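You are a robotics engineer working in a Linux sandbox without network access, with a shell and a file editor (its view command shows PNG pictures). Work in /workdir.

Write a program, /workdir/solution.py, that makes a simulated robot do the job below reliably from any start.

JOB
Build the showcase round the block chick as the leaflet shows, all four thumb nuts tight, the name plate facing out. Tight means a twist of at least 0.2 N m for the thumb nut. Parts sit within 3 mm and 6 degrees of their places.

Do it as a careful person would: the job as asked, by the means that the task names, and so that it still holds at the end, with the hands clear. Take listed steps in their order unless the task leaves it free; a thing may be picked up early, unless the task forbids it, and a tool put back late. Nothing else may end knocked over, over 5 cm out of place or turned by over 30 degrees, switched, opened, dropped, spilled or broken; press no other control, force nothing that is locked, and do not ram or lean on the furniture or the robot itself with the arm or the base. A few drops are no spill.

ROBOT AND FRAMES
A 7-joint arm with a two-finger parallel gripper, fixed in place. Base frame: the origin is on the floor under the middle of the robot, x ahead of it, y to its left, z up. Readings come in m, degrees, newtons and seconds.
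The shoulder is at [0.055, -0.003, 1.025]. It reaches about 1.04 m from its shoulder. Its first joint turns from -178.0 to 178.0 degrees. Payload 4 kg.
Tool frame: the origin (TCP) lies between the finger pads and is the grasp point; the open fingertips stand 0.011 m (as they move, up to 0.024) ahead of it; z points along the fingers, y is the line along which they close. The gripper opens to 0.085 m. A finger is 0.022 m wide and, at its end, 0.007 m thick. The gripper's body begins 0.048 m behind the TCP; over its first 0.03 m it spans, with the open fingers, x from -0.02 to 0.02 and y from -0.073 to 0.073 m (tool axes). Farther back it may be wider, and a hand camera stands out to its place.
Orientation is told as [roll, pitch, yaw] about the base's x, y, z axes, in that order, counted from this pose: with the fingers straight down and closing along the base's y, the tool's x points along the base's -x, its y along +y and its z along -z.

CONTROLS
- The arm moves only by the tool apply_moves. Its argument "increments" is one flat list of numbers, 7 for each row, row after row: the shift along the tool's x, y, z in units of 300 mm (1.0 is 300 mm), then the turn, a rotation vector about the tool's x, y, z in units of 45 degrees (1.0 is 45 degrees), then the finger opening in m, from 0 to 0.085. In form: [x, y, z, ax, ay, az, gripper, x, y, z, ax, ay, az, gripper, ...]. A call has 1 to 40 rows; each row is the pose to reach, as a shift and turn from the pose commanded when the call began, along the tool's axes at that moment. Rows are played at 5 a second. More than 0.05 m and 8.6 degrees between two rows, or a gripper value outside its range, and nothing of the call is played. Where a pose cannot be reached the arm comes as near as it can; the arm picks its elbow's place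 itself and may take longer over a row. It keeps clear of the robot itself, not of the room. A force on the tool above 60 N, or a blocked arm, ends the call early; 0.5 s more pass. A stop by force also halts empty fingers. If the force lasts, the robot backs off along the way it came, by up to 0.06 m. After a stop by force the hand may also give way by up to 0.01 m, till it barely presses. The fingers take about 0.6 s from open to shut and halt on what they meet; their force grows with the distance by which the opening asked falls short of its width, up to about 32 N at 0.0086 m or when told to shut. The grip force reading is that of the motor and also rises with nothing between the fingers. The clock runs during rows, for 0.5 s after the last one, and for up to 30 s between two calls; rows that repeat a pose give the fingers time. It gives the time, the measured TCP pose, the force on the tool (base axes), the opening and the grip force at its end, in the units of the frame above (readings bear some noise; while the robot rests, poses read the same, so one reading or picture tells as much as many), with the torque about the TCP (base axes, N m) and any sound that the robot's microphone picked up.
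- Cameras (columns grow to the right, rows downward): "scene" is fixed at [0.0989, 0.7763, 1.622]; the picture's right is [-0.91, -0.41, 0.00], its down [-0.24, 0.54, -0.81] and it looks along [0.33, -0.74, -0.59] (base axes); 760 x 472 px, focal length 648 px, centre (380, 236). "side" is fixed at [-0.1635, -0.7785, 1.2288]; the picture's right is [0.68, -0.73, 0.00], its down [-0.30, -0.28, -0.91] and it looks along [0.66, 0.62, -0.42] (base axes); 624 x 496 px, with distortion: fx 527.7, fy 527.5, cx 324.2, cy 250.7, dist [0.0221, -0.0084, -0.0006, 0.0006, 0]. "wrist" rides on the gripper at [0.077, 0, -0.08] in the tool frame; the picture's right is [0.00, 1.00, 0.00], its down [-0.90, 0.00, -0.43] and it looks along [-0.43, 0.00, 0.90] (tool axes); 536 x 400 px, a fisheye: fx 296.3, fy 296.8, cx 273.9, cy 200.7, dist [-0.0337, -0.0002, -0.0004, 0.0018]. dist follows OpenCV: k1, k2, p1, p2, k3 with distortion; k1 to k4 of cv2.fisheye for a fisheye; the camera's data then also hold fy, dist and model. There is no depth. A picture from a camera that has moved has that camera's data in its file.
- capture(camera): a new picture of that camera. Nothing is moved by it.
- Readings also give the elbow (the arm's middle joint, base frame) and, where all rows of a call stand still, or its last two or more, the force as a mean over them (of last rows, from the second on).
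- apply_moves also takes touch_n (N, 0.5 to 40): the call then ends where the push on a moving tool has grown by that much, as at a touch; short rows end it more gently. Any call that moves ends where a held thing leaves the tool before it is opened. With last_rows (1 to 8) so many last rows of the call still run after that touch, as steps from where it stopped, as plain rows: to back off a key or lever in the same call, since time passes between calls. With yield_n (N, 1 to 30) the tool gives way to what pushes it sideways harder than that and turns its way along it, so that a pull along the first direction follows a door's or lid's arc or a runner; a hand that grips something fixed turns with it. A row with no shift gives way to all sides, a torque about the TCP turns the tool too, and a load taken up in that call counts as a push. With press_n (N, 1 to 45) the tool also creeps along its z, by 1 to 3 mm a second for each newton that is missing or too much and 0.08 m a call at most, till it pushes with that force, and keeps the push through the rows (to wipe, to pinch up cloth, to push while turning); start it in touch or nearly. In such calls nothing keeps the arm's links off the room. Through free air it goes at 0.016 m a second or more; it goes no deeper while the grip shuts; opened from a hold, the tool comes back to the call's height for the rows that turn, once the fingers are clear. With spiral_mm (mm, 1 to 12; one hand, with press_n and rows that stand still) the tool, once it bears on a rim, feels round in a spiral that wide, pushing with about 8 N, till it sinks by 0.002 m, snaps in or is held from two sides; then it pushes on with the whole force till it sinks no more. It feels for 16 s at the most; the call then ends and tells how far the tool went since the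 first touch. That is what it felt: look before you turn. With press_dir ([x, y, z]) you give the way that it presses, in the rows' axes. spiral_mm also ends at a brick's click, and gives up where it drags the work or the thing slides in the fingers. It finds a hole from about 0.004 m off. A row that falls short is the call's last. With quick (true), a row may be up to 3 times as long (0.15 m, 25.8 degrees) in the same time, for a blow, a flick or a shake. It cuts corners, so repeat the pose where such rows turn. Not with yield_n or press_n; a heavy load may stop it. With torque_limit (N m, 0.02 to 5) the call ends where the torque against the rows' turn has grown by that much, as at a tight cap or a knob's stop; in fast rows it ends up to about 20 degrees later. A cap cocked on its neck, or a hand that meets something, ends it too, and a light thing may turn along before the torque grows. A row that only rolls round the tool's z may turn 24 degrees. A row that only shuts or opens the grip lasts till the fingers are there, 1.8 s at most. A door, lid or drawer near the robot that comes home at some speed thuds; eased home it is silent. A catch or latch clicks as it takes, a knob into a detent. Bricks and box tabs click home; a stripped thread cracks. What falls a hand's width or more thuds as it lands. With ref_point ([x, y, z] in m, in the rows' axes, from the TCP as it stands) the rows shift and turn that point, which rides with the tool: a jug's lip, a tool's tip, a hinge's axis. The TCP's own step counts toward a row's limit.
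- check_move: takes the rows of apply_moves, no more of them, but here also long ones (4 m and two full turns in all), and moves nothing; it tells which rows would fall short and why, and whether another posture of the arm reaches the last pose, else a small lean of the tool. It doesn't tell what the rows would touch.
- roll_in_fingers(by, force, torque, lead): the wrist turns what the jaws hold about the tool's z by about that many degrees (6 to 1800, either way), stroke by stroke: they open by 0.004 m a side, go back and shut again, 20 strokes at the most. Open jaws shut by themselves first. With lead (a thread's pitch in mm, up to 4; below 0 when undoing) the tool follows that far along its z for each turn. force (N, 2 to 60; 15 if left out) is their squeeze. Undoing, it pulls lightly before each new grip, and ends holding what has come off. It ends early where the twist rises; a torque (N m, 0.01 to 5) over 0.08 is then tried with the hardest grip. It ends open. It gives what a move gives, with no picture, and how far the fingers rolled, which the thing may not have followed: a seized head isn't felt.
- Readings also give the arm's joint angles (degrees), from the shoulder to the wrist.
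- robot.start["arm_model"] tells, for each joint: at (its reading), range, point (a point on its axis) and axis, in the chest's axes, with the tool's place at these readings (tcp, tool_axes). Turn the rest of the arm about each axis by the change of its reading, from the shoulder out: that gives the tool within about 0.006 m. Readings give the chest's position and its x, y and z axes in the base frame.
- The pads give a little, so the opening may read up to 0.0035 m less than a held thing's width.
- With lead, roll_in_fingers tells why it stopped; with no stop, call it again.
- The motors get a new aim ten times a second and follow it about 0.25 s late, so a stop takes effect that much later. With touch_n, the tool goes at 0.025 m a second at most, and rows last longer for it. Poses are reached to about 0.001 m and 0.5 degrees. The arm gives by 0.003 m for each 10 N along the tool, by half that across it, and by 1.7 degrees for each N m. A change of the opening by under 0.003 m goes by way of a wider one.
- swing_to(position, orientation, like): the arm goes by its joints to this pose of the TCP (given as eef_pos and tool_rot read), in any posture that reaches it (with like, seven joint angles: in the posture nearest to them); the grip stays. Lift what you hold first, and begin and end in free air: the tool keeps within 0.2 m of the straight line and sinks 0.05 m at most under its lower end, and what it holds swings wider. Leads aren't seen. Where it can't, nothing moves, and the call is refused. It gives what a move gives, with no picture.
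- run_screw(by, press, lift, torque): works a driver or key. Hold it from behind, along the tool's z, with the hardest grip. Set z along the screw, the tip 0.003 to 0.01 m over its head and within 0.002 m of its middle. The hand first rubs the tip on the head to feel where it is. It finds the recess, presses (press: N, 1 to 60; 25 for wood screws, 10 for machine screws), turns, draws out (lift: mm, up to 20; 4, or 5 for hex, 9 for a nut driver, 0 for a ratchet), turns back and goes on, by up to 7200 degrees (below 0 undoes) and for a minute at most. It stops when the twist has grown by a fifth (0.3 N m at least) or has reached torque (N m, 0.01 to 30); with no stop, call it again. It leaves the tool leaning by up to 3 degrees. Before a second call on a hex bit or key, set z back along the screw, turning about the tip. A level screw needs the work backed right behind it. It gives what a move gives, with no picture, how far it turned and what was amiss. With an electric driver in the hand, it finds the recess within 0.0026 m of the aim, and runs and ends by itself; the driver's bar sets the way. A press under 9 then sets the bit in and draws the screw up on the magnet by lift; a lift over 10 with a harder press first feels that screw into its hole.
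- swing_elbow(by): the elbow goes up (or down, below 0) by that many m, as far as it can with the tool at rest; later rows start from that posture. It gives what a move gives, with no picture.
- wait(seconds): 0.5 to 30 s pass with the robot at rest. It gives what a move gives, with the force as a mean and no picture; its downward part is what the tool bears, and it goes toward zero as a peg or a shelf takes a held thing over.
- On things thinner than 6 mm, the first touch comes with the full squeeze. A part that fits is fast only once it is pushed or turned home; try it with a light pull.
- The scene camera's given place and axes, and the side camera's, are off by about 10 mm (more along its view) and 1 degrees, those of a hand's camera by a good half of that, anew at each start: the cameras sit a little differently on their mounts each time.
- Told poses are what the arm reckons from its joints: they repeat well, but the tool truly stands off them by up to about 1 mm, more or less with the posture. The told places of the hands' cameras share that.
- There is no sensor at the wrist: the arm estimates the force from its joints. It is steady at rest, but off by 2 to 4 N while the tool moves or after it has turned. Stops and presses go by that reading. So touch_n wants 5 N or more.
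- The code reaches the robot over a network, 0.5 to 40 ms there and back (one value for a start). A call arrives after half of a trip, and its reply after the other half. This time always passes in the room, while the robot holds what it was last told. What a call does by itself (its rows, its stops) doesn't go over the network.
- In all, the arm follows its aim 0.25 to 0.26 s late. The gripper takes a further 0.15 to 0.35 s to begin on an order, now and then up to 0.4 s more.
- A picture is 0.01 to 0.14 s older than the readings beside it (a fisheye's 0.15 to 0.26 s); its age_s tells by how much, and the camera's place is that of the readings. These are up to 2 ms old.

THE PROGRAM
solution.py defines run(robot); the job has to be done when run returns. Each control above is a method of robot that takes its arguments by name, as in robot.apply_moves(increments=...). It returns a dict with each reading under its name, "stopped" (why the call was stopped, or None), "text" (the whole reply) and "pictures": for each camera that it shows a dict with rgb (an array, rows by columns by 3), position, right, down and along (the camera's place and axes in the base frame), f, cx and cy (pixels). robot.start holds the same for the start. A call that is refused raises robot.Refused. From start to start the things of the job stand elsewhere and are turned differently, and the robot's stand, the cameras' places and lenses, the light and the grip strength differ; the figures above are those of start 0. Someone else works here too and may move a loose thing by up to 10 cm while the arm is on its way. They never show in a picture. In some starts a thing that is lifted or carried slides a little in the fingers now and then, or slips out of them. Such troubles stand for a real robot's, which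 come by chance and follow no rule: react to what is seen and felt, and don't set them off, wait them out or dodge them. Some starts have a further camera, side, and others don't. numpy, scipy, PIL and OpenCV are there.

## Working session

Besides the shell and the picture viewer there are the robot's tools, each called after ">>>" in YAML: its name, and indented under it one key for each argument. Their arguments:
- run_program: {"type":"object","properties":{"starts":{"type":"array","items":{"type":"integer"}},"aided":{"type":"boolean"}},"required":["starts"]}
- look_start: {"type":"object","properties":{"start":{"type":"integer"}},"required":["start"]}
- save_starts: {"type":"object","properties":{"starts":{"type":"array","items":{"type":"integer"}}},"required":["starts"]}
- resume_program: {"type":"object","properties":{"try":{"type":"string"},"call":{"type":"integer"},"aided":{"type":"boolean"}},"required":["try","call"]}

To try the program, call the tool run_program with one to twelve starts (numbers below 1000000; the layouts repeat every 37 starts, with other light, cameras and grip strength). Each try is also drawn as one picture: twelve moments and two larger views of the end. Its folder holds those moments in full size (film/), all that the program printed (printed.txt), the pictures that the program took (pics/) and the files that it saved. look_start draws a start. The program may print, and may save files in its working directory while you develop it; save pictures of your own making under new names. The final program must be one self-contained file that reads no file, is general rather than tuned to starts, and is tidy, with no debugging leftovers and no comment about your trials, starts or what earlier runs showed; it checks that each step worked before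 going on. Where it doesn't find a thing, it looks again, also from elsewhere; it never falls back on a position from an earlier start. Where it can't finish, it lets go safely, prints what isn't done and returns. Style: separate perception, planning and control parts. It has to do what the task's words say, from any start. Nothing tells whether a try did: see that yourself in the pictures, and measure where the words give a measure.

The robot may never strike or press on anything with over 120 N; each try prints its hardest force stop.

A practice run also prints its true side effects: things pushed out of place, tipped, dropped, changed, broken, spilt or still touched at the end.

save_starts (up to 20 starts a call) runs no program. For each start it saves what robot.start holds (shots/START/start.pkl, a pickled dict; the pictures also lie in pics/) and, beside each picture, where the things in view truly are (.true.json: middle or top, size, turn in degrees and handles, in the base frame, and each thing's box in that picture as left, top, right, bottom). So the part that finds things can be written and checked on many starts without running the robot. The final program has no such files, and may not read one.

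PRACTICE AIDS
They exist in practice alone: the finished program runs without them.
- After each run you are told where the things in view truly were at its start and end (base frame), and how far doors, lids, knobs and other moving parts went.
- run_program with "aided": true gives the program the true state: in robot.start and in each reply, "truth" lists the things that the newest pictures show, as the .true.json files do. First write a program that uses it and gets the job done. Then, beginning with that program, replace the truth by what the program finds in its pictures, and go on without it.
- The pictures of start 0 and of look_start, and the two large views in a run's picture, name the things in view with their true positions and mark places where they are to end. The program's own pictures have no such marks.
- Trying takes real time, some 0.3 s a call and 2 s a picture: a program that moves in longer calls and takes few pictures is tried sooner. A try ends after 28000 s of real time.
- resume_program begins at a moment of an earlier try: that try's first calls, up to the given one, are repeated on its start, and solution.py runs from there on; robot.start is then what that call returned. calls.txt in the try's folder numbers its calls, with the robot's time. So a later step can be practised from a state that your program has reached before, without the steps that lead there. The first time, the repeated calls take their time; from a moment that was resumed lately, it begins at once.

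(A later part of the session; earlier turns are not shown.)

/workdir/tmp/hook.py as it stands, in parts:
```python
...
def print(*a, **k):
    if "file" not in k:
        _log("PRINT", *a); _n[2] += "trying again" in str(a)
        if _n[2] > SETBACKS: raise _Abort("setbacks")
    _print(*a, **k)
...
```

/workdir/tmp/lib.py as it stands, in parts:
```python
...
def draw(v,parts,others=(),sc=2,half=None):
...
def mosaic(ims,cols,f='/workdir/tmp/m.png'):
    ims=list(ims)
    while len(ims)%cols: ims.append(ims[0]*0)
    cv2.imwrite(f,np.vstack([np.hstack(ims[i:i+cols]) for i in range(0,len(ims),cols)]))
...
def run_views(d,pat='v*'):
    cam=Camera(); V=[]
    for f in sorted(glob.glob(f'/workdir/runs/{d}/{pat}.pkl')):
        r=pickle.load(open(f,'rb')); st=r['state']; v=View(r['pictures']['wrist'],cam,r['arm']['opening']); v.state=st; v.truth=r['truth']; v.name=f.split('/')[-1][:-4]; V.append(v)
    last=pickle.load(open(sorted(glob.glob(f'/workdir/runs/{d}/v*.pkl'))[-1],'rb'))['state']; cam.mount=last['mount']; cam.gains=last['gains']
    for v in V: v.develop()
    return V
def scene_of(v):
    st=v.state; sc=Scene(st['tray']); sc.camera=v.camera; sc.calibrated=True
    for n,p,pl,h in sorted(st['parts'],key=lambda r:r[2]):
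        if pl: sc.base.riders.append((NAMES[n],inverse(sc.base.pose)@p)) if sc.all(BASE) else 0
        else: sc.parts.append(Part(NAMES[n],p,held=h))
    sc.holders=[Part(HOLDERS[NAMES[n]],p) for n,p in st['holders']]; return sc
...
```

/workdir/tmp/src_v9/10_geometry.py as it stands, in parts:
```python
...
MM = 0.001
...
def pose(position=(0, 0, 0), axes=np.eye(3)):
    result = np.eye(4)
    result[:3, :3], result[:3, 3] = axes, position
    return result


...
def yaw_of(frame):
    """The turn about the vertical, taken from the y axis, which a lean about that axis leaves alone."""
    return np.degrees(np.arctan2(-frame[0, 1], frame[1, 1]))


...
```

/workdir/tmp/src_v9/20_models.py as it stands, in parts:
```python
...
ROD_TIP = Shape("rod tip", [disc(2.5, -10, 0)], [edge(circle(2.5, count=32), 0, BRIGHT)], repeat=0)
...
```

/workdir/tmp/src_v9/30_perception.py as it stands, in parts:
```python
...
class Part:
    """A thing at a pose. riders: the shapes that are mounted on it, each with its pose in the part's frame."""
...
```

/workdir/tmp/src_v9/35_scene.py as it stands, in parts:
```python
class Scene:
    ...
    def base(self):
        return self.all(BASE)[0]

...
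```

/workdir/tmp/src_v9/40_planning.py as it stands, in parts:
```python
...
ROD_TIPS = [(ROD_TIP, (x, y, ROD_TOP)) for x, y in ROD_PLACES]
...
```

```bash
cd /workdir && cp -r src tmp/src_v9 && cp solution.py tmp/solution_030.py && ls runs/030_start210 | head -20 && grep -n "MOUNT lid" runs/030_start210/log.txt | head -2 && awk '/MOUNT lid/{n++} n==1' runs/030_start210/log.txt | cut -c1-210 | head -70
```

```text
calls.txt
film
film.png
log.txt
pics
printed.txt
solution.py
v001_view_from.pkl
v002_view_from.pkl
v003_view_from.pkl
v004_view_from.pkl
v005_view_from.pkl
v006_view_from.pkl
v007_view_from.pkl
v008_view_from.pkl
v009_view_from.pkl
v010_view_from.pkl
v011_grasp.pkl
v012_hover.pkl
v013_grasp.pkl
221: 394.7 c243 MOUNT lid cpu 30 real 843
332: 491.5 c319 MOUNT lid cpu 33 real 1027
 394.7 c243 MOUNT lid cpu 30 real 843
 394.7 c243 GRASP lid lean 10 at [-0.  -2.5 39.3] open 51
 399.0 c245   v75 confirm lid True q0.94/126 d [-0.8  0.7 -0. ] 
 403.8 c248    held 33.6 g41.8
 407.9 c250   v76 hand lid q0.91/103 n1 tool d[ 0.4  0.5 -0.4] r[-0.  -0.3 -0.1] 
 407.9 c250   v76 confirm base True q0.71/107 d [1.6 1.1 0. ] 
 407.9 c250   v76 sight rod tip q0.94/17 [2.3 1.6 0. ] 
 407.9 c250   v76 sight rod tip q1.00/16 [0.1 3.1 0. ] 
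 407.9 c250   v76 sight rod tip best q0.00 NONE 
 407.9 c250   v76 sight rod tip best q0.00 NONE 
 409.4 c252    > apply 13 {'touch': 6} [553.2 344.3 922.5] [  -0.3   10.5 -133. ] F [ 2.  -1.5 -1.6] Tz 0.04 o33.6 g41.0 J [ 19  76 -18  57  26] e1.35 row 7: touch; the commanded pose now lies on the row's line
 411.3 c253    > apply 10 {'touch': 6} [552.8 343.2 922.7] [  -0.2    9.8 -133.4] F [-1.1  1.3 -3.2] Tz 0.05 o33.6 g42.4 J [ 19  76 -18  58  25] e1.35 row 4: touch; the commanded pose now lies on the row's line
 412.6 c253    sink to -2.0: 16.4
 412.6 c253    lower False lid 
 414.8 c256   v77 hand lid q0.94/103 n1 tool d[ 0.5 -0.  -0.1] r[0.1 0.1 0.1] 
 414.8 c256   v77 confirm base True q0.77/81 d [-0.1  0.3  0. ] 
 414.8 c256   v77 sight rod tip best q0.94 NONE 
 414.8 c256   v77 sight rod tip q0.88/17 [1.1 2.7 0. ] 
 414.8 c256   v77 sight rod tip best q0.00 NONE 
 414.8 c256   v77 sight rod tip best q0.00 NONE 
 416.3 c258    > apply 14 {'touch': 6} [552.6 344.3 922.9] [  -0.3    9.9 -133.3] F [-1.7 -2.   0. ] Tz 0.02 o33.6 g41.7 J [ 18  76 -17  58  24] e1.35 row 7: touch; the commanded pose now lies on the row's line
 418.2 c259    > apply 10 {'touch': 6} [552.2 344.1 922.9] [  -0.3   10.1 -133.3] F [ 0.2  1.2 -1.6] Tz -0.14 o33.6 g41.4 J [ 18  76 -17  58  25] e1.35 row 4: touch; the commanded pose now lies on the row's lin
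 419.6 c259    sink to -2.0: 16.8
 419.6 c259    lower False lid 
 421.8 c262   v78 hand lid q0.96/103 n1 tool d[-0.7  0.  -0.1] r[-0.2  0.  -0. ] 
 421.8 c262   v78 confirm base True q0.58/103 d [ 0.6 -0.4  0. ] 
 421.8 c262   v78 sight rod tip q0.94/17 [3.3 0.9 0. ] 
 421.8 c262   v78 sight rod tip q0.94/16 [0.6 3.2 0. ] 
 421.8 c262   v78 sight rod tip best q0.00 NONE 
 421.8 c262   v78 sight rod tip best q0.00 NONE 
 423.4 c264    > apply 13 {'touch': 6} [554.6 342.6 922.8] [  -0.2   10.  -133.2] F [ 0.1  1.1 -1.7] Tz 0.17 o33.6 g41.4 J [ 17  76 -16  58  24] e1.35 row 7: touch; the commanded pose now lies on the row's line
 425.3 c265    > apply 10 {'touch': 6} [554.9 342.7 922.8] [  -0.2   10.  -133.3] F [ 0.5 -1.1 -2.4] Tz 0.01 o33.6 g41.7 J [ 17  76 -16  58  24] e1.35 row 3: touch; the commanded pose now lies on the row's line
 426.4 c265    sink to -2.0: 16.7
 426.4 c265    lower False lid 
 428.6 c268   v79 hand lid q0.94/103 n1 tool d[ 0.2  0.2 -0. ] r[-0.  -0.1 -0. ] 
 428.6 c268   v79 confirm base True q0.77/75 d [-1.1  0.1  0. ] 
 428.6 c268   v79 sight rod tip best q0.81 NONE 
 428.6 c268   v79 sight rod tip q1.00/17 [1.1 2.5 0. ] 
 428.6 c268   v79 sight rod tip best q0.00 NONE 
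 428.6 c268   v79 sight rod tip best q0.00 NONE 
 430.1 c270    > apply 14 {'touch': 6} [552.8 345.  922.8] [  -0.3   10.2 -133.2] F [-1.5 -0.2 -2.3] Tz -0.17 o33.6 g41.6 J [ 16  76 -16  58  24] e1.35 row 7: touch; the commanded pose now lies on the row's lin
 432.0 c271    > apply 10 {'touch': 6} [552.5 344.8 922.7] [  -0.3   10.1 -133.2] F [ 1.4  1.4 -3.5] Tz 0.13 o33.6 g41.4 J [ 16  76 -16  58  24] e1.35 row 4: touch; the commanded pose now lies on the row's line
 433.4 c271    sink to -2.0: 16.7
 433.4 c271    lower False lid 
 435.6 c274   v80 hand lid q0.94/103 n1 tool d[-0.1 -0.1 -0.2] r[-0.1  0.1  0. ] 
 435.6 c274   v80 confirm base True q0.70/91 d [ 1.8 -1.   0. ] 
 435.6 c274   v80 sight rod tip q0.94/17 [2.6 1.6 0. ] 
 435.6 c274   v80 sight rod tip best q1.00 NONE 
 435.6 c274   v80 sight rod tip best q0.00 NONE 
 435.6 c274   v80 sight rod tip best q0.00 NONE 
 437.1 c276    > apply 13 {'touch': 6} [554.5 343.1 922.7] [  -0.3   10.4 -133.6] F [-3.2 -0.4 -1.9] Tz -0.21 o33.6 g41.3 J [ 16  76 -15  57  23] e1.35 row 6: touch; the commanded pose now lies on the row's lin
 438.9 c277    > apply 10 {'touch': 6} [554.1 343.2 922.7] [  -0.2    9.9 -133.2] F [ 2.4  0.2 -0.9] Tz 0.1 o33.6 g41.9 J [ 16  76 -15  58  23] e1.35 row 3: touch; the commanded pose now lies on the row's line,
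 440.1 c277    sink to -2.0: 16.9
 440.1 c277    lower False lid 
 442.3 c280   v81 hand lid q0.95/103 n1 tool d[-0.   0.1  0.3] r[ 0.2 -0.  -0. ] 
 442.3 c280   v81 confirm base True q0.62/94 d [-0.6  0.8  0. ] 
 442.3 c280   v81 sight rod tip best q1.00 NONE 
 442.3 c280   v81 sight rod tip q0.88/17 [0.6 3.1 0. ] 
 442.3 c280   v81 sight rod tip best q0.00 NONE 
 442.3 c280   v81 sight rod tip best q0.00 NONE 
 443.8 c282    > apply 13 {'touch': 6} [552.3 344.6 922.8] [  -0.2   10.2 -133.6] F [ 0.7  0.  -2.6] Tz 0.13 o33.6 g41.7 J [ 15  76 -14  57  22] e1.35 row 7: touch; the commanded pose now lies on the row's line
 445.8 c283    > apply 10 {'touch': 6} [551.7 343.7 922.7] [  -0.2   10.  -133.6] F [-0.7  0.4 -2.8] Tz -0.07 o33.6 g41.8 J [ 15  76 -14  57  22] e1.35 row 4: touch; the commanded pose now lies on the row's lin
 447.1 c283    sink to -2.0: 16.6
 447.1 c283    lower False lid 
 449.4 c286   v82 hand lid q0.95/103 n1 tool d[ 0.4  0.  -0. ] r[-0.  0.  0.] 
 449.4 c286   v82 confirm base True q0.79/75 d [-1.4  0.2  0. ] 
 449.4 c286   v82 sight rod tip q0.76/17 [3.4 0.8 0. ] 
 449.4 c286   v82 sight rod tip q0.94/17 [1.2 2.5 0. ] 
 449.4 c286   v82 sight rod tip best q0.00 NONE 
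 449.4 c286   v82 sight rod tip best q0.00 NONE 
```

View /workdir/runs/030_start210/film.png

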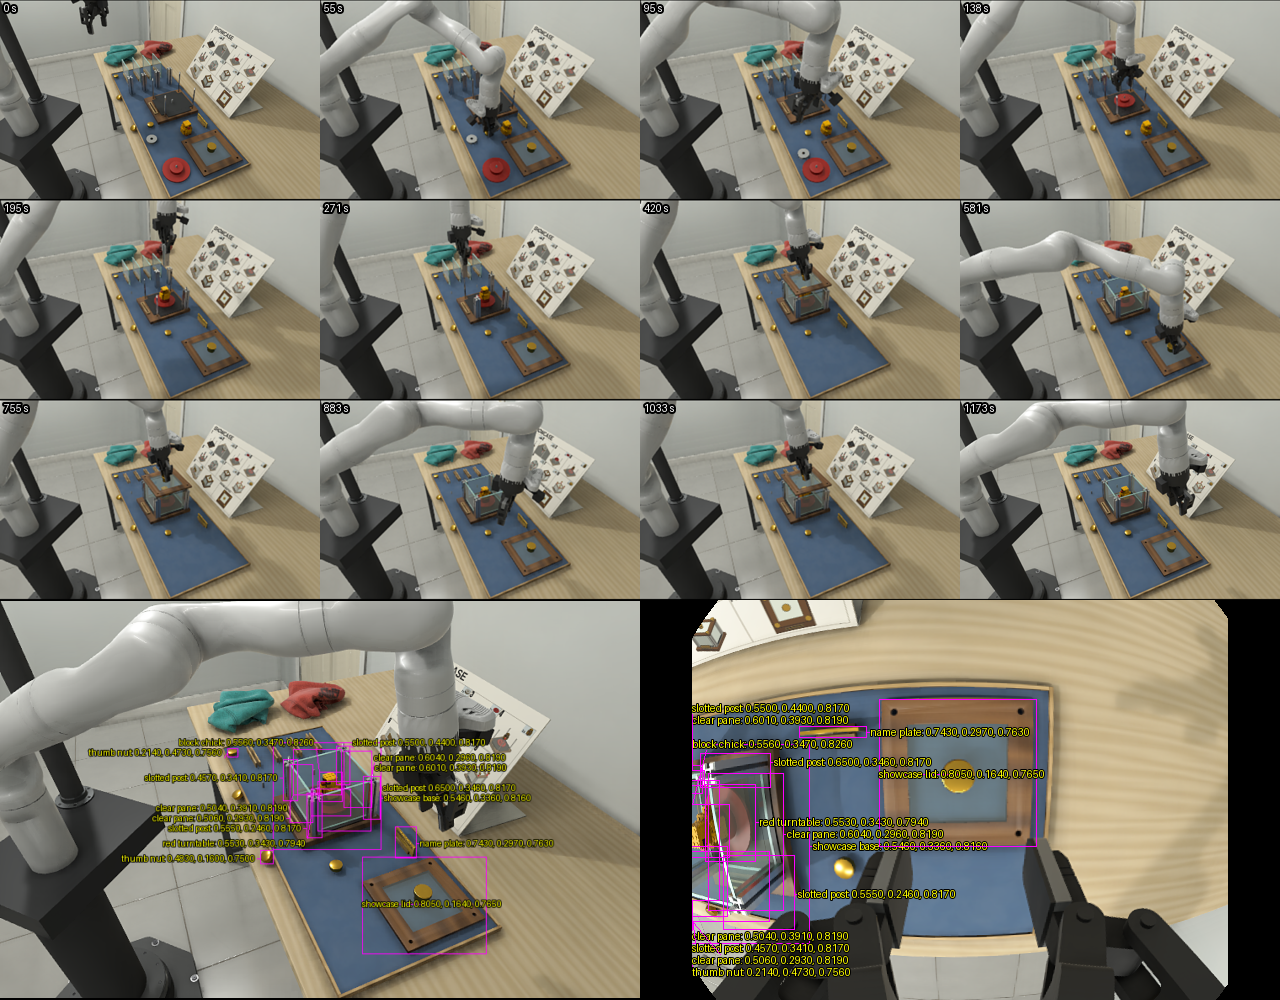

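```bash
cd /workdir && export OMP_NUM_THREADS=1; for d in runs/030_start2*; do echo "== $d $(grep -m1 '^.* mount ' $d/log.txt | cut -c1-110)"; awk '/MOUNT lid/{n++} /MOUNT nut/{n=9} n==1' $d/log.txt | grep -E "confirm base|sight rod tip q|lower|hand lid" | head -6 | cut -c12-100; done; cat tmp/show.py; grep -n "def run_views" -A22 tmp/lib.py | cut -c1-200
```

```text
== runs/030_start200   22.1 c20 mount [ 0.6  6.4 -2.4] [0.5 0.8 0.2] tray [557.4 253.5 748.9] y-45.0 t0.0
   v75 hand lid q0.91/101 n1 tool d[ 1.  -0.4  0.3] r[ 0.1  0.2 -0.1] 
   v75 confirm base True q0.76/106 d [ 1.3 -0.1 -0. ] 
   v75 sight rod tip q1.00/17 [2.9 1.7 0. ] 
    lower False lid 
   v76 hand lid q0.90/101 n1 tool d[-0.4 -0.2 -0.1] r[-0.2  0.1 -0.1] 
   v76 confirm base True q0.85/131 d [0.4 0.3 0. ] 
== runs/030_start201   21.5 c20 mount [-5.1  1.6 -5. ] [-0.   0.2 -0.1] tray [523.2 220.1 747.5] y-45.1 t0.0
   v66 hand lid q0.77/103 n9 tool d[-0.2  0.  -0. ] r[-0.1 -0.  -0.2] 
   v66 confirm base True q0.67/245 d [-1.   0.6  0. ] 
   v66 sight rod tip q0.69/16 [ 0.3 -0.7 -0. ] 
   v66 sight rod tip q0.88/16 [ 0.9 -1.   0. ] 
   v67 hand lid q0.79/103 n9 tool d[0.2 0.  0.2] r[ 0.  -0.1 -0.3] 
    lower True lid 
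== runs/030_start202   22.8 c20 mount [-0.2  4.4  7.7] [ 0.4 -0.3 -0.2] tray [474.1 -64.5 748.1] y-90.0 t0.0
   v70 hand lid q0.76/103 n9 tool d[-0.1  0.4 -0.4] r[ 0.2  0.1 -0. ] 
   v70 confirm base True q0.70/253 d [ 0.4 -0.2  0. ] 
   v70 sight rod tip q1.00/17 [-0.9 -1.2 -0. ] 
   v70 sight rod tip q0.59/17 [-0.5 -1.   0. ] 
   v71 hand lid q0.83/103 n9 tool d[0.1 0.1 0.2] r[-0.1  0.1  0.1] 
    lower True lid 
== runs/030_start203   23.1 c20 mount [ 0.8  2.  21.5] [ 0.6  0.5 -0.6] tray [ 474.5 -115.2  747.4] y-90.0 t0.0
== runs/030_start204   24.9 c20 mount [ 3.5  1.  -5.9] [-0.2  0.4 -0. ] tray [487.7 325.3 749.6] y-45.1 t0.0
   v74 hand lid q0.79/103 n9 tool d[-0.2 -0.2 -0.3] r[-0.1 -0.1 -0.2] 
   v74 confirm base True q0.64/245 d [-0.8  1.   0. ] 
   v74 sight rod tip q1.00/16 [ 0.9 -1.  -0. ] 
   v74 sight rod tip q0.88/16 [ 0.5 -0.4 -0. ] 
   v75 hand lid q0.73/103 n9 tool d[-0.1 -0.2  0.2] r[-0.   0.1 -0. ] 
    lower True lid 
== runs/030_start205   21.7 c20 mount [ 0.3  5.  -2.3] [-0.1  0.2 -0.3] tray [453.7 290.1 747.7] y-45.1 t0.0
   v69 hand lid q0.88/101 n9 tool d[ 1.1 -0.1 -0.9] r[-0.  -0.  -0.3] 
   v69 confirm base True q0.70/216 d [ 0.2 -1.3  0. ] 
   v69 sight rod tip q0.88/17 [-1.5 -0.5  0. ] 
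   v69 sight rod tip q1.00/16 [ 0.1 -0.   0. ] 
    lower False lid 
   v70 hand lid q0.87/101 n9 tool d[ 0.2  0.1 -0.1] r[ 0.   0.  -0.1] 
== runs/030_start206   21.9 c20 mount [-3.4  2.7 -0.5] [ 0.1  0.1 -0.4] tray [451.9 288.7 749.9] y-45.0 t0.0
   v73 hand lid q0.73/105 n9 tool d[ 0.3 -0.3 -0.3] r[-0.2 -0.1  0.1] 
   v73 confirm base True q0.71/217 d [ 1.2  1.  -0. ] 
   v73 sight rod tip q0.94/16 [-0.6 -0.3  0. ] 
   v74 hand lid q0.92/104 n1 tool d[-0.6 -0.  -0.1] r[-0.1 -0.2 -0. ] 
    lower True lid 
   v75 confirm base True q1.00/36 d [-0.7 -0.3 -0. ] 
== runs/030_start207   22.3 c20 mount [  0.7   0.2 -12.4] [-0.3 -0.4 -0.1] tray [ 474.7 -164.9  749.2] y-90.0 t0.0
   v81 hand lid q0.78/103 n9 tool d[-0.8  0.1 -0.2] r[-0.1 -0.1  0.2] 
   v81 confirm base True q0.67/247 d [-0.   0.6  0. ] 
   v81 sight rod tip q0.69/16 [-0.5 -0.9 -0. ] 
   v81 sight rod tip q0.88/16 [-0.  -0.7 -0. ] 
   v82 hand lid q0.83/103 n9 tool d[ 0.1  0.1 -0.1] r[-0.1  0.2 -0.1] 
    lower True lid 
== runs/030_start208   21.6 c20 mount [4.5 2.5 3.4] [-0.   0.  -0.7] tray [488.7 323.4 748.9] y-45.2 t0.0
   v71 hand lid q0.76/104 n9 tool d[ 0.9 -0.1  0.1] r[-0.1 -0.1  0.1] 
   v71 confirm base True q0.63/215 d [-0.4  1.1  0. ] 
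   v71 sight rod tip q0.76/17 [-0.2 -0.   0. ] 
   v71 sight rod tip q0.88/16 [-0.3  0.2  0. ] 
   v72 hand lid q0.96/104 n1 tool d[-0.1  0.   0.1] r[ 0.  -0.   0.1] 
    lower True lid 
== runs/030_start209   23.1 c20 mount [-5.3 -2.   4. ] [0.4 0.1 0.2] tray [418.2 325.4 748.9] y-45.0 t0.0
   v76 hand lid q0.83/105 n9 tool d[-0.3  0.2 -0.9] r[ 0.1 -0.1  0. ] 
   v76 confirm base True q0.67/236 d [1.  0.2 0. ] 
   v76 sight rod tip q0.88/16 [-0.3 -0.9 -0. ] 
   v76 sight rod tip q0.69/16 [-0.3 -0.2  0. ] 
   v77 hand lid q0.94/105 n1 tool d[ 0.1  0.1 -0. ] r[ 0.1 -0.1 -0. ] 
    lower True lid 
== runs/030_start210   21.9 c20 mount [-1.2  3.2  7.8] [-0.2  0.4  0.2] tray [558.1 323.7 749.3] y-45.0 t0.0
   v76 hand lid q0.91/103 n1 tool d[ 0.4  0.5 -0.4] r[-0.  -0.3 -0.1] 
   v76 confirm base True q0.71/107 d [1.6 1.1 0. ] 
   v76 sight rod tip q0.94/17 [2.3 1.6 0. ] 
   v76 sight rod tip q1.00/16 [0.1 3.1 0. ] 
    lower False lid 
   v77 hand lid q0.94/103 n1 tool d[ 0.5 -0.  -0.1] r[0.1 0.1 0.1] 
== runs/030_start211   24.9 c20 mount [ 0.3 -4.2 -0.4] [ 0.4 -0.2  1. ] tray [417.4 324.9 749.7] y-45.1 t0.0
   v84 hand lid q0.96/105 n1 tool d[-0.4  0.4 -0.6] r[ 0.2  0.1 -0.2] 
   v84 confirm base True q0.66/245 d [0.4 0.8 0. ] 
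   v84 sight rod tip q0.75/16 [-0.5 -0.5  0. ] 
   v84 sight rod tip q1.00/16 [-0.1 -0.9 -0. ] 
   v85 hand lid q0.69/105 n9 tool d[-0.3 -0.   0.4] r[-0.1  0.   0.2] 
    lower True lid 
exec(open('tmp/lib.py').read())
ims=[]
for a in sys.argv[2:]:
    d,n=a.split(':'); r=pickle.load(open(glob.glob(f'runs/{d}/v{int(n):03d}*.pkl')[0],'rb')); im=r['pictures']['wrist']['rgb'][:,:,::-1].copy()
    cv2.putText(im,a,(4,16),0,0.6,(255,0,255),1); ims.append(im)
mosaic(ims,int(sys.argv[1]))
70:def run_views(d,pat='v*'):
71-    cam=Camera(); V=[]
72-    for f in sorted(glob.glob(f'/workdir/runs/{d}/{pat}.pkl')):
73-        r=pickle.load(open(f,'rb')); st=r['state']; v=View(r['pictures']['wrist'],cam,r['arm']['opening']); v.state=st; v.truth=r['truth']; v.name=f.split('/')[-1][:-4]; V.append(v)
74-    last=pickle.load(open(sorted(glob.glob(f'/workdir/runs/{d}/v*.pkl'))[-1],'rb'))['state']; cam.mount=last['mount']; cam.gains=last['gains']
75-    for v in V: v.develop()
76-    return V
77-def scene_of(v):
78-    st=v.state; sc=Scene(st['tray']); sc.camera=v.camera; sc.calibrated=True
79-    for n,p,pl,h in sorted(st['parts'],key=lambda r:r[2]):
80-        if pl: sc.base.riders.append((NAMES[n],inverse(sc.base.pose)@p)) if sc.all(BASE) else 0
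81-        else: sc.parts.append(Part(NAMES[n],p,held=h))
82-    sc.holders=[Part(HOLDERS[NAMES[n]],p) for n,p in st['holders']]; return sc
83-def terr(part,T):
84-    T=T['things'] if isinstance(T,dict) else T
85-    C=[t for t in T if any(k in t['name'] and s is part.shape for k,s in NAMES.items())]
86-    if not C: return np.full(3,np.nan),0
87-    c=carry(part.pose,[0,{BASE:-0.01,CHICK:0.004}.get(part.shape,0),part.shape.height/2]); t=min(C,key=lambda t:np.linalg.norm(t['centre']-c))
88-    return (c-t['centre'])*1000,t['tilt']
```

```bash
cd /workdir && cat src/40_planning.py
```

```text
# ======================================================================== planning

SHOULDER = np.array([0.06, 0.0, 1.0248])
UPPER_ARM, FOREARM, WRIST_TO_TCP = 0.4208, 0.3145, 0.3095
NEAREST, FARTHEST = 0.255, 0.729  # the wrist's distance from the shoulder
DOWN = about("y", 180)
STAND_OFF = 0.06
HEADROOM = 0.015
LEAFLET_FOOT, LEAFLET_SLOPE = 0.185, 60  # the space behind the tray in which the leaflet may stand
LEANS = (0, 10, -10, 20, -20, 30, -30, 40, -40)
ALL_ROUND, SQUARE = range(0, 360, 15), range(0, 360, 90)
STEEPEST = 76  # the most that the hand tilts
NOTHING = np.zeros((0, 3))
PAD = np.array([(x, 0, z) for x in np.arange(-10.5, 11) for z in np.arange(-35.5, 0)]) * MM  # each square mm, from the tip


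def tool_pose(position, heading, lean=0):
    """The hand points down, with its camera opposite to the heading; it leans away from the camera's side."""
    return upright(position, heading) @ DOWN @ about("y", lean)


def wrist_of(tool):
    return backed(tool, WRIST_TO_TCP)[:3, 3] - SHOULDER


def azimuth_of(tool):
    x, y, _ = wrist_of(tool)
    return np.degrees(np.arctan2(y, x))


def roll_of(tool):
    """About the angle that the last joint has at this pose."""
    return wrap(yaw_of(tool) - azimuth_of(tool) + 180)


def pointing(tool):
    """The way that the fingers point, in axes of the forearm with the elbow up: x runs along it, z is over it."""
    wrist = wrist_of(tool)
    span = np.linalg.norm(wrist)
    dip = np.arccos((span ** 2 + FOREARM ** 2 - UPPER_ARM ** 2) / (2 * span * FOREARM)) - np.arcsin(wrist[2] / span)
    return tool[:3, 2] @ (about("z", azimuth_of(tool)) @ about("y", np.degrees(dip)))[:3, :3]


def in_reach(tool):
    return NEAREST < np.linalg.norm(wrist_of(tool)) < FARTHEST and pointing(tool)[0] > np.cos(np.radians(114))


def reaching(tool, pivot):
    """The pose, tilted about a point of the tool frame as far as it takes to bring a far wrist into reach."""
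    tilted = tool
    for _ in range(6):
        excess = np.linalg.norm(wrist_of(tilted)) - FARTHEST
        if excess < 0:
            break
        frame = upright(carry(tool, pivot), azimuth_of(tilted))
        tilted = frame @ about("y", -min(2.5, np.degrees((excess + 0.3 * MM) / WRIST_TO_TCP))) @ inverse(frame) @ tilted
    return tilted


def stand_off(tool):
    return reaching(backed(tool, STAND_OFF), np.zeros(3))


def viewpoint(target, heading, lean, height):
    """A pose in reach from which the camera looks at the target, or as near to it as can be."""
    for pull in np.arange(0, 0.4, 0.01):
        tool = tool_pose(target, heading, lean)
        sight = tool[:3, :3] @ CAMERA_AXIS
        tool = shifted(tool, sight * height / sight[2] - tool[:3, :3] @ CAMERA_PLACE)
        outward = (target - SHOULDER) * (1, 1, 0) / np.linalg.norm((target - SHOULDER)[:2])
        tool = shifted(tool, pull * outward * (1 if wrist_of(tool) @ outward < 0.45 else -1))
        excess = roll_of(tool) - np.clip(roll_of(tool), -155, 155)
        if in_reach(tool) and wrist_of(tool) @ outward > NEAREST and abs(excess) < 5:
            break
        heading -= excess
    return tool


def steps(start, goal, length=0.045, angle=8.0):
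    count = int(np.ceil(max(distance(start, goal) / length, np.linalg.norm(turn_between(start, goal)) / angle, 1e-6)))
    return [blend(start, goal, (k + 1) / count) for k in range(count)]


def swung(frame, angle, centre):
    """The pose turned about the vertical through a point."""
    return upright(centre, angle) @ shifted(frame, -centre)


class Grip:
    """How a shape may be held: the width between the pads, and the choices, the best first, of the fingertips' height
    over its underside, the hand's heading, its lean about the closing line, and its offset sideways (mm, degrees)."""

    def __init__(self, shape, width, tips, headings, leans=LEANS, offsets=(0,)):
        self.shape, self.width, self.headings = shape, width * MM, headings
        self.released = min(WIDEST, self.width + 12 * MM)
        self.styles = sorted(
            ((1 if shape in (PANE, PLATE) else 8) * rank + 0.04 * abs(lean) + 0.15 * abs(offset) + 0.15 * (18 - play),
             min(WIDEST, self.width + play * MM), height * MM, lean, offset * MM)
            for rank, height in enumerate(tips) for lean in leans for offset in offsets for play in (18, 9))

    def grasp(self, heading, tips, lean, offset):
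        """The tool's pose in the part's frame."""
        depth = np.clip((self.shape.height - tips) / 2, 8 * MM, 18 * MM)
        height = tips + FINGER_HALF_WIDTH * abs(np.sin(np.radians(lean))) + depth * np.cos(np.radians(lean))
        return backed(about("z", heading) @ tool_pose((offset, 0, height), 0, lean), tip_lead(self.width) - depth)


GRIPS = {grip.shape: grip for grip in (
    Grip(BASE, 8, [25], SQUARE, (0,)),
    Grip(BEARING, 41, [2.5, 8.2], ALL_ROUND, offsets=(0, 5, -5)),
    Grip(TURNTABLE, 45.5, [8.2], ALL_ROUND, LEANS[:7]),
    Grip(CHICK, 24.5, [35.5], (90, 270)),
    Grip(POST, 22, [66], SQUARE),
    Grip(PANE, 4, [67, 52], (0, 180), LEANS[:5]),
    Grip(LID, 33, [15], SQUARE, (0, 10, 20)),
    Grip(NUT, 26.4, [3, 8.2], ALL_ROUND, offsets=(0, 4, -4, 7, -7)),
    Grip(NUT_UPSIDE_DOWN, 26.4, [2.5, 7.7], ALL_ROUND, offsets=(0, 4, -4, 7, -7)),
    Grip(NUT_ON_EDGE, 26.4, [8.2], (0, 180), offsets=(0, 4, -4)),
    Grip(PLATE, 72, [11, 17], (90,), range(0, -31, -5), (0, -4, -7)))}


class Seat:
    """A part's place on the base (mm, degrees), how far over it the part begins to enter, and the things that guide it."""

    def __init__(self, place, depth, guides=(), yaw=0):
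        self.local, self.depth = upright(np.array(place) * MM, yaw), depth * MM
        self.guides = [(shape, pose(np.array(at) * MM)) for shape, at in guides]


ROD_TIPS = [(ROD_TIP, (x, y, ROD_TOP)) for x, y in ROD_PLACES]
POSTS = [(POST, (x, y, 18)) for x, y in ROD_PLACES]
LEAFLET = [
    (BEARING, [Seat((0, 0, 21.5), 19.5)]),
    (TURNTABLE, [Seat((0, 0, 32), 9.5)]),
    (CHICK, [Seat((0, 0, 50), 8.5, [(TURNTABLE, (0, 0, 32))])]),
    (POST, [Seat(POSTS[k][1], 116, [ROD_TIPS[k]]) for k in range(4)]),
    (PANE, [Seat((*np.add(ROD_PLACES[k], ROD_PLACES[k - 1]) / 2, 22), 96, [POSTS[k], POSTS[k - 1]], 90 * (k + 1)) for k in range(4)]),
    (LID, [Seat((0, 0, 118), 16, ROD_TIPS)]),
    (NUT, [Seat((*ROD_PLACES[k], 132), 1.7, [ROD_TIPS[k]]) for k in range(4)]),
    (PLATE, [Seat((0, SLOT_Y, 18), 8, [(SLOT, (0, 0, 0))])])]


class Room:
    """Where the hand can be among the given things."""

    def __init__(self, scene, things):
        self.scene = scene
        self.points = np.vstack([carry(thing.pose, thing.shape.skin) for thing in things if not thing.held])
        self.ceiling = max(self.points[:, 2].max(), scene.tray.position[2] + ROD_TOP * MM) + HEADROOM
        self.costs, self.patches = {}, {}

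    def over(self, tool, load=NOTHING):
        """The pose, raised till the hand and its load (points in the tool frame) pass over everything."""
        lowest = carry(tool, np.vstack([hand_corners(0, 0).reshape(-1, 3), load]))[:, 2].min()
        return reaching(raised(tool, max(0, self.ceiling - lowest)), foot_of(load))

    def near(self, position):
        cell = tuple(np.round(position[:2] / 0.04))
        if cell not in self.patches:
            self.patches[cell] = self.points[np.linalg.norm(self.points[:, :2] - np.multiply(cell, 0.04), axis=1) < 0.21]
        return self.patches[cell]

    def crowding(self, tool, opening, width):
        """0 with ample room round the hand; infinite where it would touch something."""
        corners = carry(tool, hand_corners(opening, width))
        heights = (corners[..., 2] - self.scene.ground(corners)).min(1)
        if heights.min() < MM:
            return np.inf
        points = self.near(backed(tool, 0.1)[:3, 3])
        points = carry(inverse(tool), points[points[:, 2] > corners[..., 2].min() - MM])
        points[:, 1] = abs(points[:, 1])
        points = points[(abs(points[:, 0] - 0.025) < 0.095) & (points[:, 1] < 0.09) & (points[:, 2] < 0.031)]
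        gaps = []
        for bounds in hand_boxes(opening, width):
            gaps.append(np.sqrt(np.sum((points - np.clip(points, bounds[::2], bounds[1::2])) ** 2, 1).min(initial=1)))
            if gaps[-1] < (MM if len(gaps) <= 2 else 2 * MM):
                return np.inf
        fingers, body = min(gaps[:2]), min(*gaps[2:], *heights[2:])
        _, behind, height = carry(inverse(self.scene.tray.pose), corners[3:].reshape(-1, 3)).T
        intrusion = np.max(behind - LEAFLET_FOOT - height / np.tan(np.radians(LEAFLET_SLOPE)))
        return 4 * (ramp(fingers, 7 * MM, MM) ** 2 + ramp(body, 16 * MM, 2 * MM) ** 2 + (max(0, intrusion + 0.01) / 0.03) ** 2)

    def cost(self, tool, opening, width, load, rise=0.025):
        """The cost of taking or leaving a load at this pose, which it has to move straight to from a height of rise."""
        key = (np.round(tool, 5) + 0.0).tobytes(), opening
        if key not in self.costs:
            cost = self.crowding(tool, opening, width) if in_reach(tool) else np.inf
            if cost < np.inf:
                entry = reaching(raised(tool, rise), foot_of(load))
                cost += 1.5 * np.linalg.norm(turn_between(tool, entry)) + ramp(abs(roll_of(tool)), 145, 180)
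                cost += 2 * ramp(pointing(tool)[2], -0.2, 0.1)  # the wrist may flip where it is straight
                cost += 0 if all(map(in_reach, (entry, stand_off(tool), self.over(tool, load)))) else np.inf
            self.costs[key] = cost
        return self.costs[key]

    def route(self, start, roll, goal, load):
        """Rows up from the start, across over everything, and down to the goal; roll is the last joint's angle."""
        if np.linalg.norm(goal[:2, 3] - start[:2, 3]) < 5 * MM and np.linalg.norm(turn_between(start, goal)) < 5:
            return steps(start, goal, 0.02)
        first, last = self.over(start, load), self.over(goal, load)
        turn = roll_of(goal) - roll + wrap(azimuth_of(goal) - azimuth_of(start))
        turn += wrap(yaw_of(goal) - yaw_of(start) - turn)
        unturned = swung(last, -turn, last[:3, 3])
        angle = np.hypot(turn, np.linalg.norm(turn_between(first, unturned)))
        count = int(max(distance(first, last) / 0.044, angle / 8)) + 1
        across = [blend(first, unturned, (k + 1) / count) for k in range(count)]
        across = [self.over(swung(tool, turn * (k + 1) / count, tool[:3, 3]), load) for k, tool in enumerate(across)]
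        up = steps(start, first) + [first] if distance(start, first) > MM else []
        return up + across + ([last] + steps(last, goal) if distance(last, goal) > MM else [])

    def free_spots(self, part, yaw=0, length=0, count=3, apart=0.07):
        """Places on the mat where the part has room all round; a long one is to stretch that far along the yaw."""
        u, v = np.meshgrid(*(np.arange(-half + 45, half - 44, 15) * MM for half in TRAY_HALF))
        spots = carry(self.scene.tray.pose, np.stack([u.ravel(), v.ravel(), 0 * u.ravel()], 1))
        line = np.linspace(-0.5, 0.5, 9)[:, None] * length * about("z", yaw)[:2, 0]
        room = cKDTree(self.points[:, :2]).query(spots[:, None, :2] + line)[0].min(1)
        room -= part.shape.solids[0, 3] if length else part.shape.radius
        worth = np.minimum(room, 0.05) - 0.05 * np.linalg.norm(spots - part.position, axis=1)
        chosen = []
        for k in np.argsort(-worth):
            if len(chosen) < count and room[k] > 0.01 and all(np.linalg.norm(spots[k] - spot) > apart for spot in chosen):
                chosen += [spots[k]] * bool(in_reach(tool_pose(spots[k] + 0.03 * UP, 0)))
        return chosen


def load_of(shape, grasp):
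    """The corners of a held shape, in the tool frame."""
    return carry(inverse(grasp), shape.corners)


def foot_of(load):
    """The middle of the load's farthest end, in the tool frame."""
    return load[load[:, 2] > load[:, 2].mean()].mean(0) if len(load) else np.zeros(3)


def footing(scene, part):
    """The pose by which a part is grasped: a flat round one is taken as lying on the ground, square to the tray."""
    if part.shape in (NUT, NUT_UPSIDE_DOWN, BEARING):
        return upright([*part.middle[:2], scene.floor(part.middle)], yaw_of(scene.tray.pose))
    return part.pose


@lru_cache
def turns_of(shape):
    """The turns about its upright axis that leave a part the same."""
    return np.array([about("z", angle) for angle in range(0, 360, 360 if shape is PLATE else shape.repeat or 15)])


def tilt_price(tool):
    tilt = tilt_of(tool @ DOWN)
    return 0.02 * tilt + 4 * ramp(tilt, 40, STEEPEST) ** 2 if tilt <= STEEPEST else np.inf


def best_placing(room, grip, grasp, targets, roll):
    """Of the targets, rows (pose, rise), the cheapest to leave the part at: its cost, its number and the turn."""
    load, best = load_of(grip.shape, grasp), (np.inf, None, None)
    for number, (place, rise) in enumerate(targets):
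        for turn in turns_of(grip.shape):
            tool = place @ turn @ grasp
            cost = tilt_price(tool) + abs(roll_of(tool) - roll) / 300
            if cost < best[0]:
                cost += room.cost(tool, grip.released, grip.width, load, rise)
            if grip.shape is NUT and rise:
                cost += abs(roll_of(tool) - 140) / 100
            if grip.shape is PLATE and rise:
                cost += max(room.crowding(raised(tool, beside_lid), grip.width, grip.width) for beside_lid in (0.07, 0.08))
            if cost < best[0]:
                best = cost, number, turn
    return best


def best_grasp(room, part, targets, roll, plain=False):
    """The cheapest way to take the part to one of the targets: its cost, the grasp and the opening."""
    grip, place, best = GRIPS[part.shape], footing(room.scene, part), (np.inf, None, None)
    for price, opening, tips, lean, offset in grip.styles:
        if price >= best[0] or (plain and (lean or tips > grip.styles[0][2])):
            continue
        options, unturned = [], grip.grasp(0, tips, lean, offset)
        for heading in grip.headings:
            grasp = about("z", heading) @ unturned
            cost = room.cost(place @ grasp, opening, grip.width, load_of(part.shape, grasp))
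            if cost < best[0]:
                roll_there = roll_of(place @ grasp)
                cost += price + abs(roll_there - roll) / 300 + tilt_price(place @ grasp)
                options.append((cost, roll_there, grasp))
        for cost, roll_there, grasp in sorted(options, key=lambda option: option[0])[:3]:
            if cost < best[0]:
                cost += best_placing(room, grip, grasp, targets, roll_there)[0]
                best = min(best, (cost, grasp, opening), key=lambda option: option[0])
    return best


def pinch(grip, heading, figures, steepest):
    """A way to take a fallen part, from five figures between -1 and 1: where the fingers cross its outline,
    their lean, how far askew to its faces they come, how deep they go, and how wide they open.

    Gives the price, the tool's pose in the part's frame before and after the part has come round to the pads, and the opening.
    """
    shape, lead = grip.shape, tip_lead(grip.width)
    lean, askew = figures[1:3] * (steepest, 60 * shape.clear)
    depth = np.interp(figures[3], (-1, 0, 1), (0.006, 0.014, 0.034))
    play = np.interp(figures[4], (-1, 0, 1), (0.005, 0.013, 0.03))
    half = shape.solids[0, 1]
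    along = figures[0] * (half + min(0.05, shape.height / 2))
    crossing = tool_pose((np.clip(along, -half, half), 0, shape.height - max(0, abs(along) - half)), 0, lean)
    crossing = about("z", heading) @ crossing
    slant = np.radians(askew)
    before = crossing @ about("x", askew) @ pose((0, depth * np.tan(slant) / 2, depth - lead))
    after = backed(crossing, lead - depth * (1 + 1 / np.cos(slant)) / 2)
    area = min(np.sum(inside(shape.solids, carry(after, PAD + (0, side * (grip.width / 2 - 0.7 * MM), lead)))) for side in (-1, 1))
    price = 7 * ramp(area, 440, 100) ** 2 + 0.1 * abs(askew) if area > 100 else np.inf
    return price, before, after, min(WIDEST, grip.width / np.cos(slant) + depth * abs(np.tan(slant)) + play)


def best_pinch(scene, part, targets, steepest):
    """The cheapest way found to take a fallen part to one of the targets, with a lean of at most steepest; None if there is none.

    Gives the pose that the part is taken to have, the grasps before and after it has come round, and the opening.
    """
    shape, grip = part.shape, GRIPS[part.shape]
    room, itself, everything = (Room(scene, things) for things in (scene.without(part), [part], scene.things))
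    ends = [(0, part.pose)] + [(3, turned_over(shape, part.pose))] * (shape is not CHICK)
    places = [(*end, heading) for end in ends for heading in SQUARE]

    def costs(price, place, heading, figures):
        more, before, after, opening = pinch(grip, heading, figures, steepest)
        tool = place @ before
        yield price + more + tilt_price(tool) + 4 * ramp(abs(roll_of(tool)), 110, 170)
        yield sum(6 for tried in part.pinches if distance(tool, tried) < 0.025 and tool[:3, 2] @ tried[:3, 2] > 0.95)
        yield itself.crowding(tool, opening, opening if shape.clear else grip.width + 4 * MM)
        yield room.cost(tool, opening, grip.width, load_of(shape, before))
        yield from (0.3 * everything.crowding(raised(stand_off(tool), rise), opening, opening) for rise in (0, 0.03, 0.06))
        yield best_placing(room, grip, after, targets, roll_of(tool))[0]

    best = []
    for trial in range(24000):
        if best and trial > 20000:
            _, k, figures = best[RANDOM.integers(len(best))]
            figures = np.clip(figures + RANDOM.normal(size=5) * 0.2 * RANDOM.random(), -1, 1)
        else:
            k, figures = RANDOM.integers(len(places)), RANDOM.uniform(-1, 1, 5)
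        total, bound = 0, best[-1][0] if len(best) == 8 else np.inf
        if all((total := total + cost) < bound for cost in costs(*places[k], figures)):
            best = sorted([*best, (total, k, figures)], key=lambda option: option[0])[:8]
    if not best:
        return None
    _, k, figures = best[0]
    return places[k][1], *pinch(grip, places[k][2], figures, steepest)[1:]


def spot_targets(room, part):
    """Free places at which a part can stand."""
    yaws = yaw_of(room.scene.tray.pose) + np.arange(0, part.shape.repeat or 1, 45)
    length, apart = 2 * part.shape.radius * (part.shape is PANE), 0.07 * (part.shape in (POST, PANE))
    return [(upright(spot, yaw), 0) for yaw in yaws for spot in room.free_spots(part, yaw, length, apart=apart)]


def lying_targets(room, post):
    """Free places at which a post can lie along the tray."""
    yaw, lying = yaw_of(room.scene.tray.pose), pose(POST.solids[0, 1] * UP) @ about("y", 90) @ pose(-POST.height / 2 * UP)
    return [(upright(spot, yaw + turn) @ lying, 0) for spot in room.free_spots(post, yaw, POST.height) for turn in (0, 180)]


@lru_cache
def quarter_turn(shape):
    """The tool poses, in a nut's frame, that take it from the side of +x, lift it, tip it over, and set it down again."""
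    before, after = HEAD_HEIGHTS[NUTS.index(shape):][:2]
    grasp = tool_pose((14.6 * MM - after, 0, 2 * MM), 0, 55) @ pose((FINGER_HALF_WIDTH, 0, -tip_lead(GRIPS[NUT].width)))
    stages = [(before, 0), *((0.03, angle) for angle in range(0, 91, 6)), (after, 90)]
    return np.array([pose(height * UP) @ about("y", -angle) @ raised(grasp, -before) for height, angle in stages])


def turning_cost(room, shape, place):
    """The cost of giving a nut at this pose a quarter turn, which is easiest for the arm about sideways."""
    tools, grip = place @ quarter_turn(shape), GRIPS[shape]
    cost = (abs(roll_of(tools[8])) - 70) ** 2 / 400
    return cost + sum(room.cost(tools[k], grip.width + 14 * MM, grip.width, NOTHING) for k in (0, 8, -1)) if cost < 9 else np.inf


def turning_places(room, nut):
    """The best turn of a nut's frame for tipping it where it lies, or None if it had better be moved; and where to."""
    places = [upright(spot, yaw) for spot in room.free_spots(nut, count=24, apart=0.05) for yaw in range(0, 360, 20)]
    there = [max(turning_cost(room, nut.shape, place @ about("z", error)) for error in (-8, 8)) + 3 * distance(place, nut.pose)
             for place in places]
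    here = [turning_cost(room, nut.shape, footing(room.scene, nut) @ turn) for turn in turns_of(nut.shape)]
    stay = min(here) < min(there) + 4 and not room.scene.on_rim(nut)
    return turns_of(nut.shape)[np.argmin(here)] if stay else None, places[np.argmin(there)]


def way_to_top(place, start, goal):
    """Tool poses by which slack fingers get from one grasp of a standing pane to another: first up, then along its top."""
    lead = tip_lead(GRIPS[PANE].width)
    first, last = (inverse(place) @ backed(tool, -lead) for tool in (start, goal))
    corner = pose((np.clip(first[0, 3], -0.04, 0.04), 0, last[2, 3]), first[:3, :3])
    return [backed(place @ tips, lead) for tips in steps(first, corner, 0.012) + steps(corner, last, 0.012, 6)]


def finished_case(base):
    return [Part(BASE, base)] + [Part(shape, base @ seat.local) for shape, seats in LEAFLET[3:7] for seat in seats]


def gap_to_base(base, thing):
    """How far a thing stays from the outline of the base at this pose."""
    points, outline = carry(inverse(base) @ thing.pose, thing.shape.skin)[:, :2], BASE.solids[0]
    return np.min(np.max(np.maximum(outline[0:4:2] - points, points - outline[1:4:2]), 1))


def best_base_place(scene):
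    """Where to slide the base, by 4 cm at most, so that all rods are in reach and the hand can get at the name plate.

    Gives the pose and the small parts that lie in the way.
    """
    base, plate, options = scene.base, scene.all(PLATE)[0], []
    gaps = {thing: gap_to_base(base.pose, thing) for thing in scene.without(base)}
    gaps = {thing: min(gap - MM, 14 * MM) for thing, gap in gaps.items() if gap < 0.06}
    for length, angle in [(0, 0)] + [(length, angle) for length in (20, 29, 38) for angle in range(0, 360, 20)]:
        place = shifted(base.pose, carry(about("z", yaw_of(scene.tray.pose) + angle), [length * MM, 0, 0]))
        in_the_way = [thing for thing, gap in gaps.items() if gap_to_base(place, thing) < gap]
        if all(thing.shape in (NUT, BEARING, CHICK) for thing in in_the_way):
            span = max(np.linalg.norm(wrist_of(tool_pose(carry(place, np.array([x, y, 165]) * MM), 0))) for x, y in ROD_PLACES)
            cost = 1.5 * len(in_the_way) + (0.5 + length / 60) * (length > 0) + (max(0, span - 0.69) / 0.016) ** 2
            options.append((cost, place, in_the_way))
    slot, best = dict(LEAFLET)[PLATE][0], (np.inf, base.pose, [])
    for cost, place, in_the_way in sorted(options, key=lambda option: option[0]):
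        if cost + 3.3 < best[0]:
            room = Room(scene, [scene.tray, *scene.holders, *finished_case(place)])
            cost += min(50, best_grasp(room, plate, [(place @ slot.local, slot.depth)], 0)[0])
            best = min(best, (cost, place, in_the_way), key=lambda option: option[0])
    return best[1:]
```

```bash
cd /workdir && export OMP_NUM_THREADS=1; cat > tmp/l1.py <<'E'
exec(open('tmp/lib.py').read())
ims=[]
for a in sys.argv[1:]:
    d,n=a.split(':'); v=run_views(d,f'v{int(n):03d}*')[0]; sc=scene_of(v)
    lid=[p for p in sc.parts if p.held][0]
    lid.pose=v.state['tool']@v.state['in_hand']
    tips=[Part(ROD_TIP,sc.base.pose@pose(np.array(at)*MM)) for _,at in ROD_TIPS]
    im=draw(v,[*sc.base.members,lid,*tips],sc.things,2)
    ims.append(im); print(a,sc.base.pose[:3,3]*1000,yaw_of(sc.base.pose))
mosaic(ims,2)
E
python3 tmp/l1.py 030_start210:76 030_start210:77 030_start200:75 030_start209:76; awk '/MOUNT lid/{n++} /MOUNT nut/{n=9} n==1' runs/030_start200/log.txt | cut -c1-130 | head -40
```

```text
030_start210:76 [552.02 342.22 749.33] -43.653942314007445
030_start210:77 [553.62 343.35 749.33] -43.33859845796075
030_start200:75 [559.94 282.51 748.94] -42.78824760061002
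030_start209:76 [437.09 363.54 748.89] -44.40786645680954
 397.9 c228 MOUNT lid cpu 40 real 812
 397.9 c228 GRASP lid lean 10 at [-0.  -2.5 39.3] open 51
 402.3 c230   v74 confirm lid True q0.91/123 d [-0.8  0.3 -0. ] 
 406.8 c233    held 33.6 g27.2
 411.1 c235   v75 hand lid q0.91/101 n1 tool d[ 1.  -0.4  0.3] r[ 0.1  0.2 -0.1] 
 411.1 c235   v75 confirm base True q0.76/106 d [ 1.3 -0.1 -0. ] 
 411.1 c235   v75 sight rod tip q1.00/17 [2.9 1.7 0. ] 
 411.1 c235   v75 sight rod tip best q0.94 NONE 
 411.1 c235   v75 sight rod tip best q0.00 NONE 
 411.1 c235   v75 sight rod tip best q0.00 NONE 
 412.7 c237    > apply 13 {'touch': 6} [562.3 281.9 922.7] [   0.1   10.1 -132.2] F [-1.6  0.5 -1.7] Tz 0.12 o33.6 g26.7 J [ 35  8
 414.6 c238    > apply 10 {'touch': 6} [562.1 281.6 922.7] [   0.1   10.3 -132.5] F [ 0.9 -0.6 -3.5] Tz -0.04 o33.6 g27.2 J [ 35  
 415.9 c238    sink to -2.0: 16.2
 415.9 c238    lower False lid 
 418.2 c241   v76 hand lid q0.90/101 n1 tool d[-0.4 -0.2 -0.1] r[-0.2  0.1 -0.1] 
 418.2 c241   v76 confirm base True q0.85/131 d [0.4 0.3 0. ] 
 418.2 c241   v76 sight rod tip best q1.00 NONE 
 418.2 c241   v76 sight rod tip best q0.82 NONE 
 418.2 c241   v76 sight rod tip best q0.00 NONE 
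 418.2 c241   v76 sight rod tip best q0.00 NONE 
 419.8 c243    > apply 13 {'touch': 6} [560.  280.4 922.6] [   0.1   10.4 -132.6] F [ 0.4  0.1 -1.7] Tz 0.1 o33.6 g26.4 J [ 34  83
 421.7 c244    > apply 10 {'touch': 6} [560.4 280.4 922.7] [   0.3   10.1 -132.1] F [ 1.3  0.  -3.3] Tz -0.09 o33.6 g26.1 J [ 33  
 423.0 c244    sink to -2.0: 16.2
 423.0 c244    lower False lid 
 425.3 c247   v77 hand lid q0.89/102 n1 tool d[-0.1 -0.1 -0. ] r[ 0.   0.  -0.1] 
 425.3 c247   v77 confirm base True q0.77/87 d [-0.3 -0.4  0. ] 
 425.3 c247   v77 sight rod tip best q0.94 NONE 
 425.3 c247   v77 sight rod tip best q0.94 NONE 
 425.3 c247   v77 sight rod tip best q0.00 NONE 
 425.3 c247   v77 sight rod tip best q0.00 NONE 
 426.9 c249    > apply 13 {'touch': 6} [560.1 279.3 922. ] [   0.3   10.  -132.2] F [-1.1  1.1 -3.2] Tz -0.14 o33.6 g26.7 J [ 32  
 428.7 c250    > apply 9 {'touch': 6} [559.8 279.1 907.3] [   0.2   10.  -132.2] F [-0.9  0.3 -2.5] Tz -0.13 o33.6 g26.8 J [ 31  8
 431.2 c250    sink to -2.0: 0.8
 431.2 c251   v78 hand lid q0.90/102 n1 tool d[0.5 0.1 0.1] r[ 0.  -0.1 -0.1] 
 431.2 c251    lower True lid probe in tool [-0.   1.1  0. ]
 434.2 c254   v79 confirm base True q1.00/12 d [-1.1 -0.4  0. ] 
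 434.2 c254   v79 sight lid q0.87/127 [ 1.2 -0.2 -0. ] 
```

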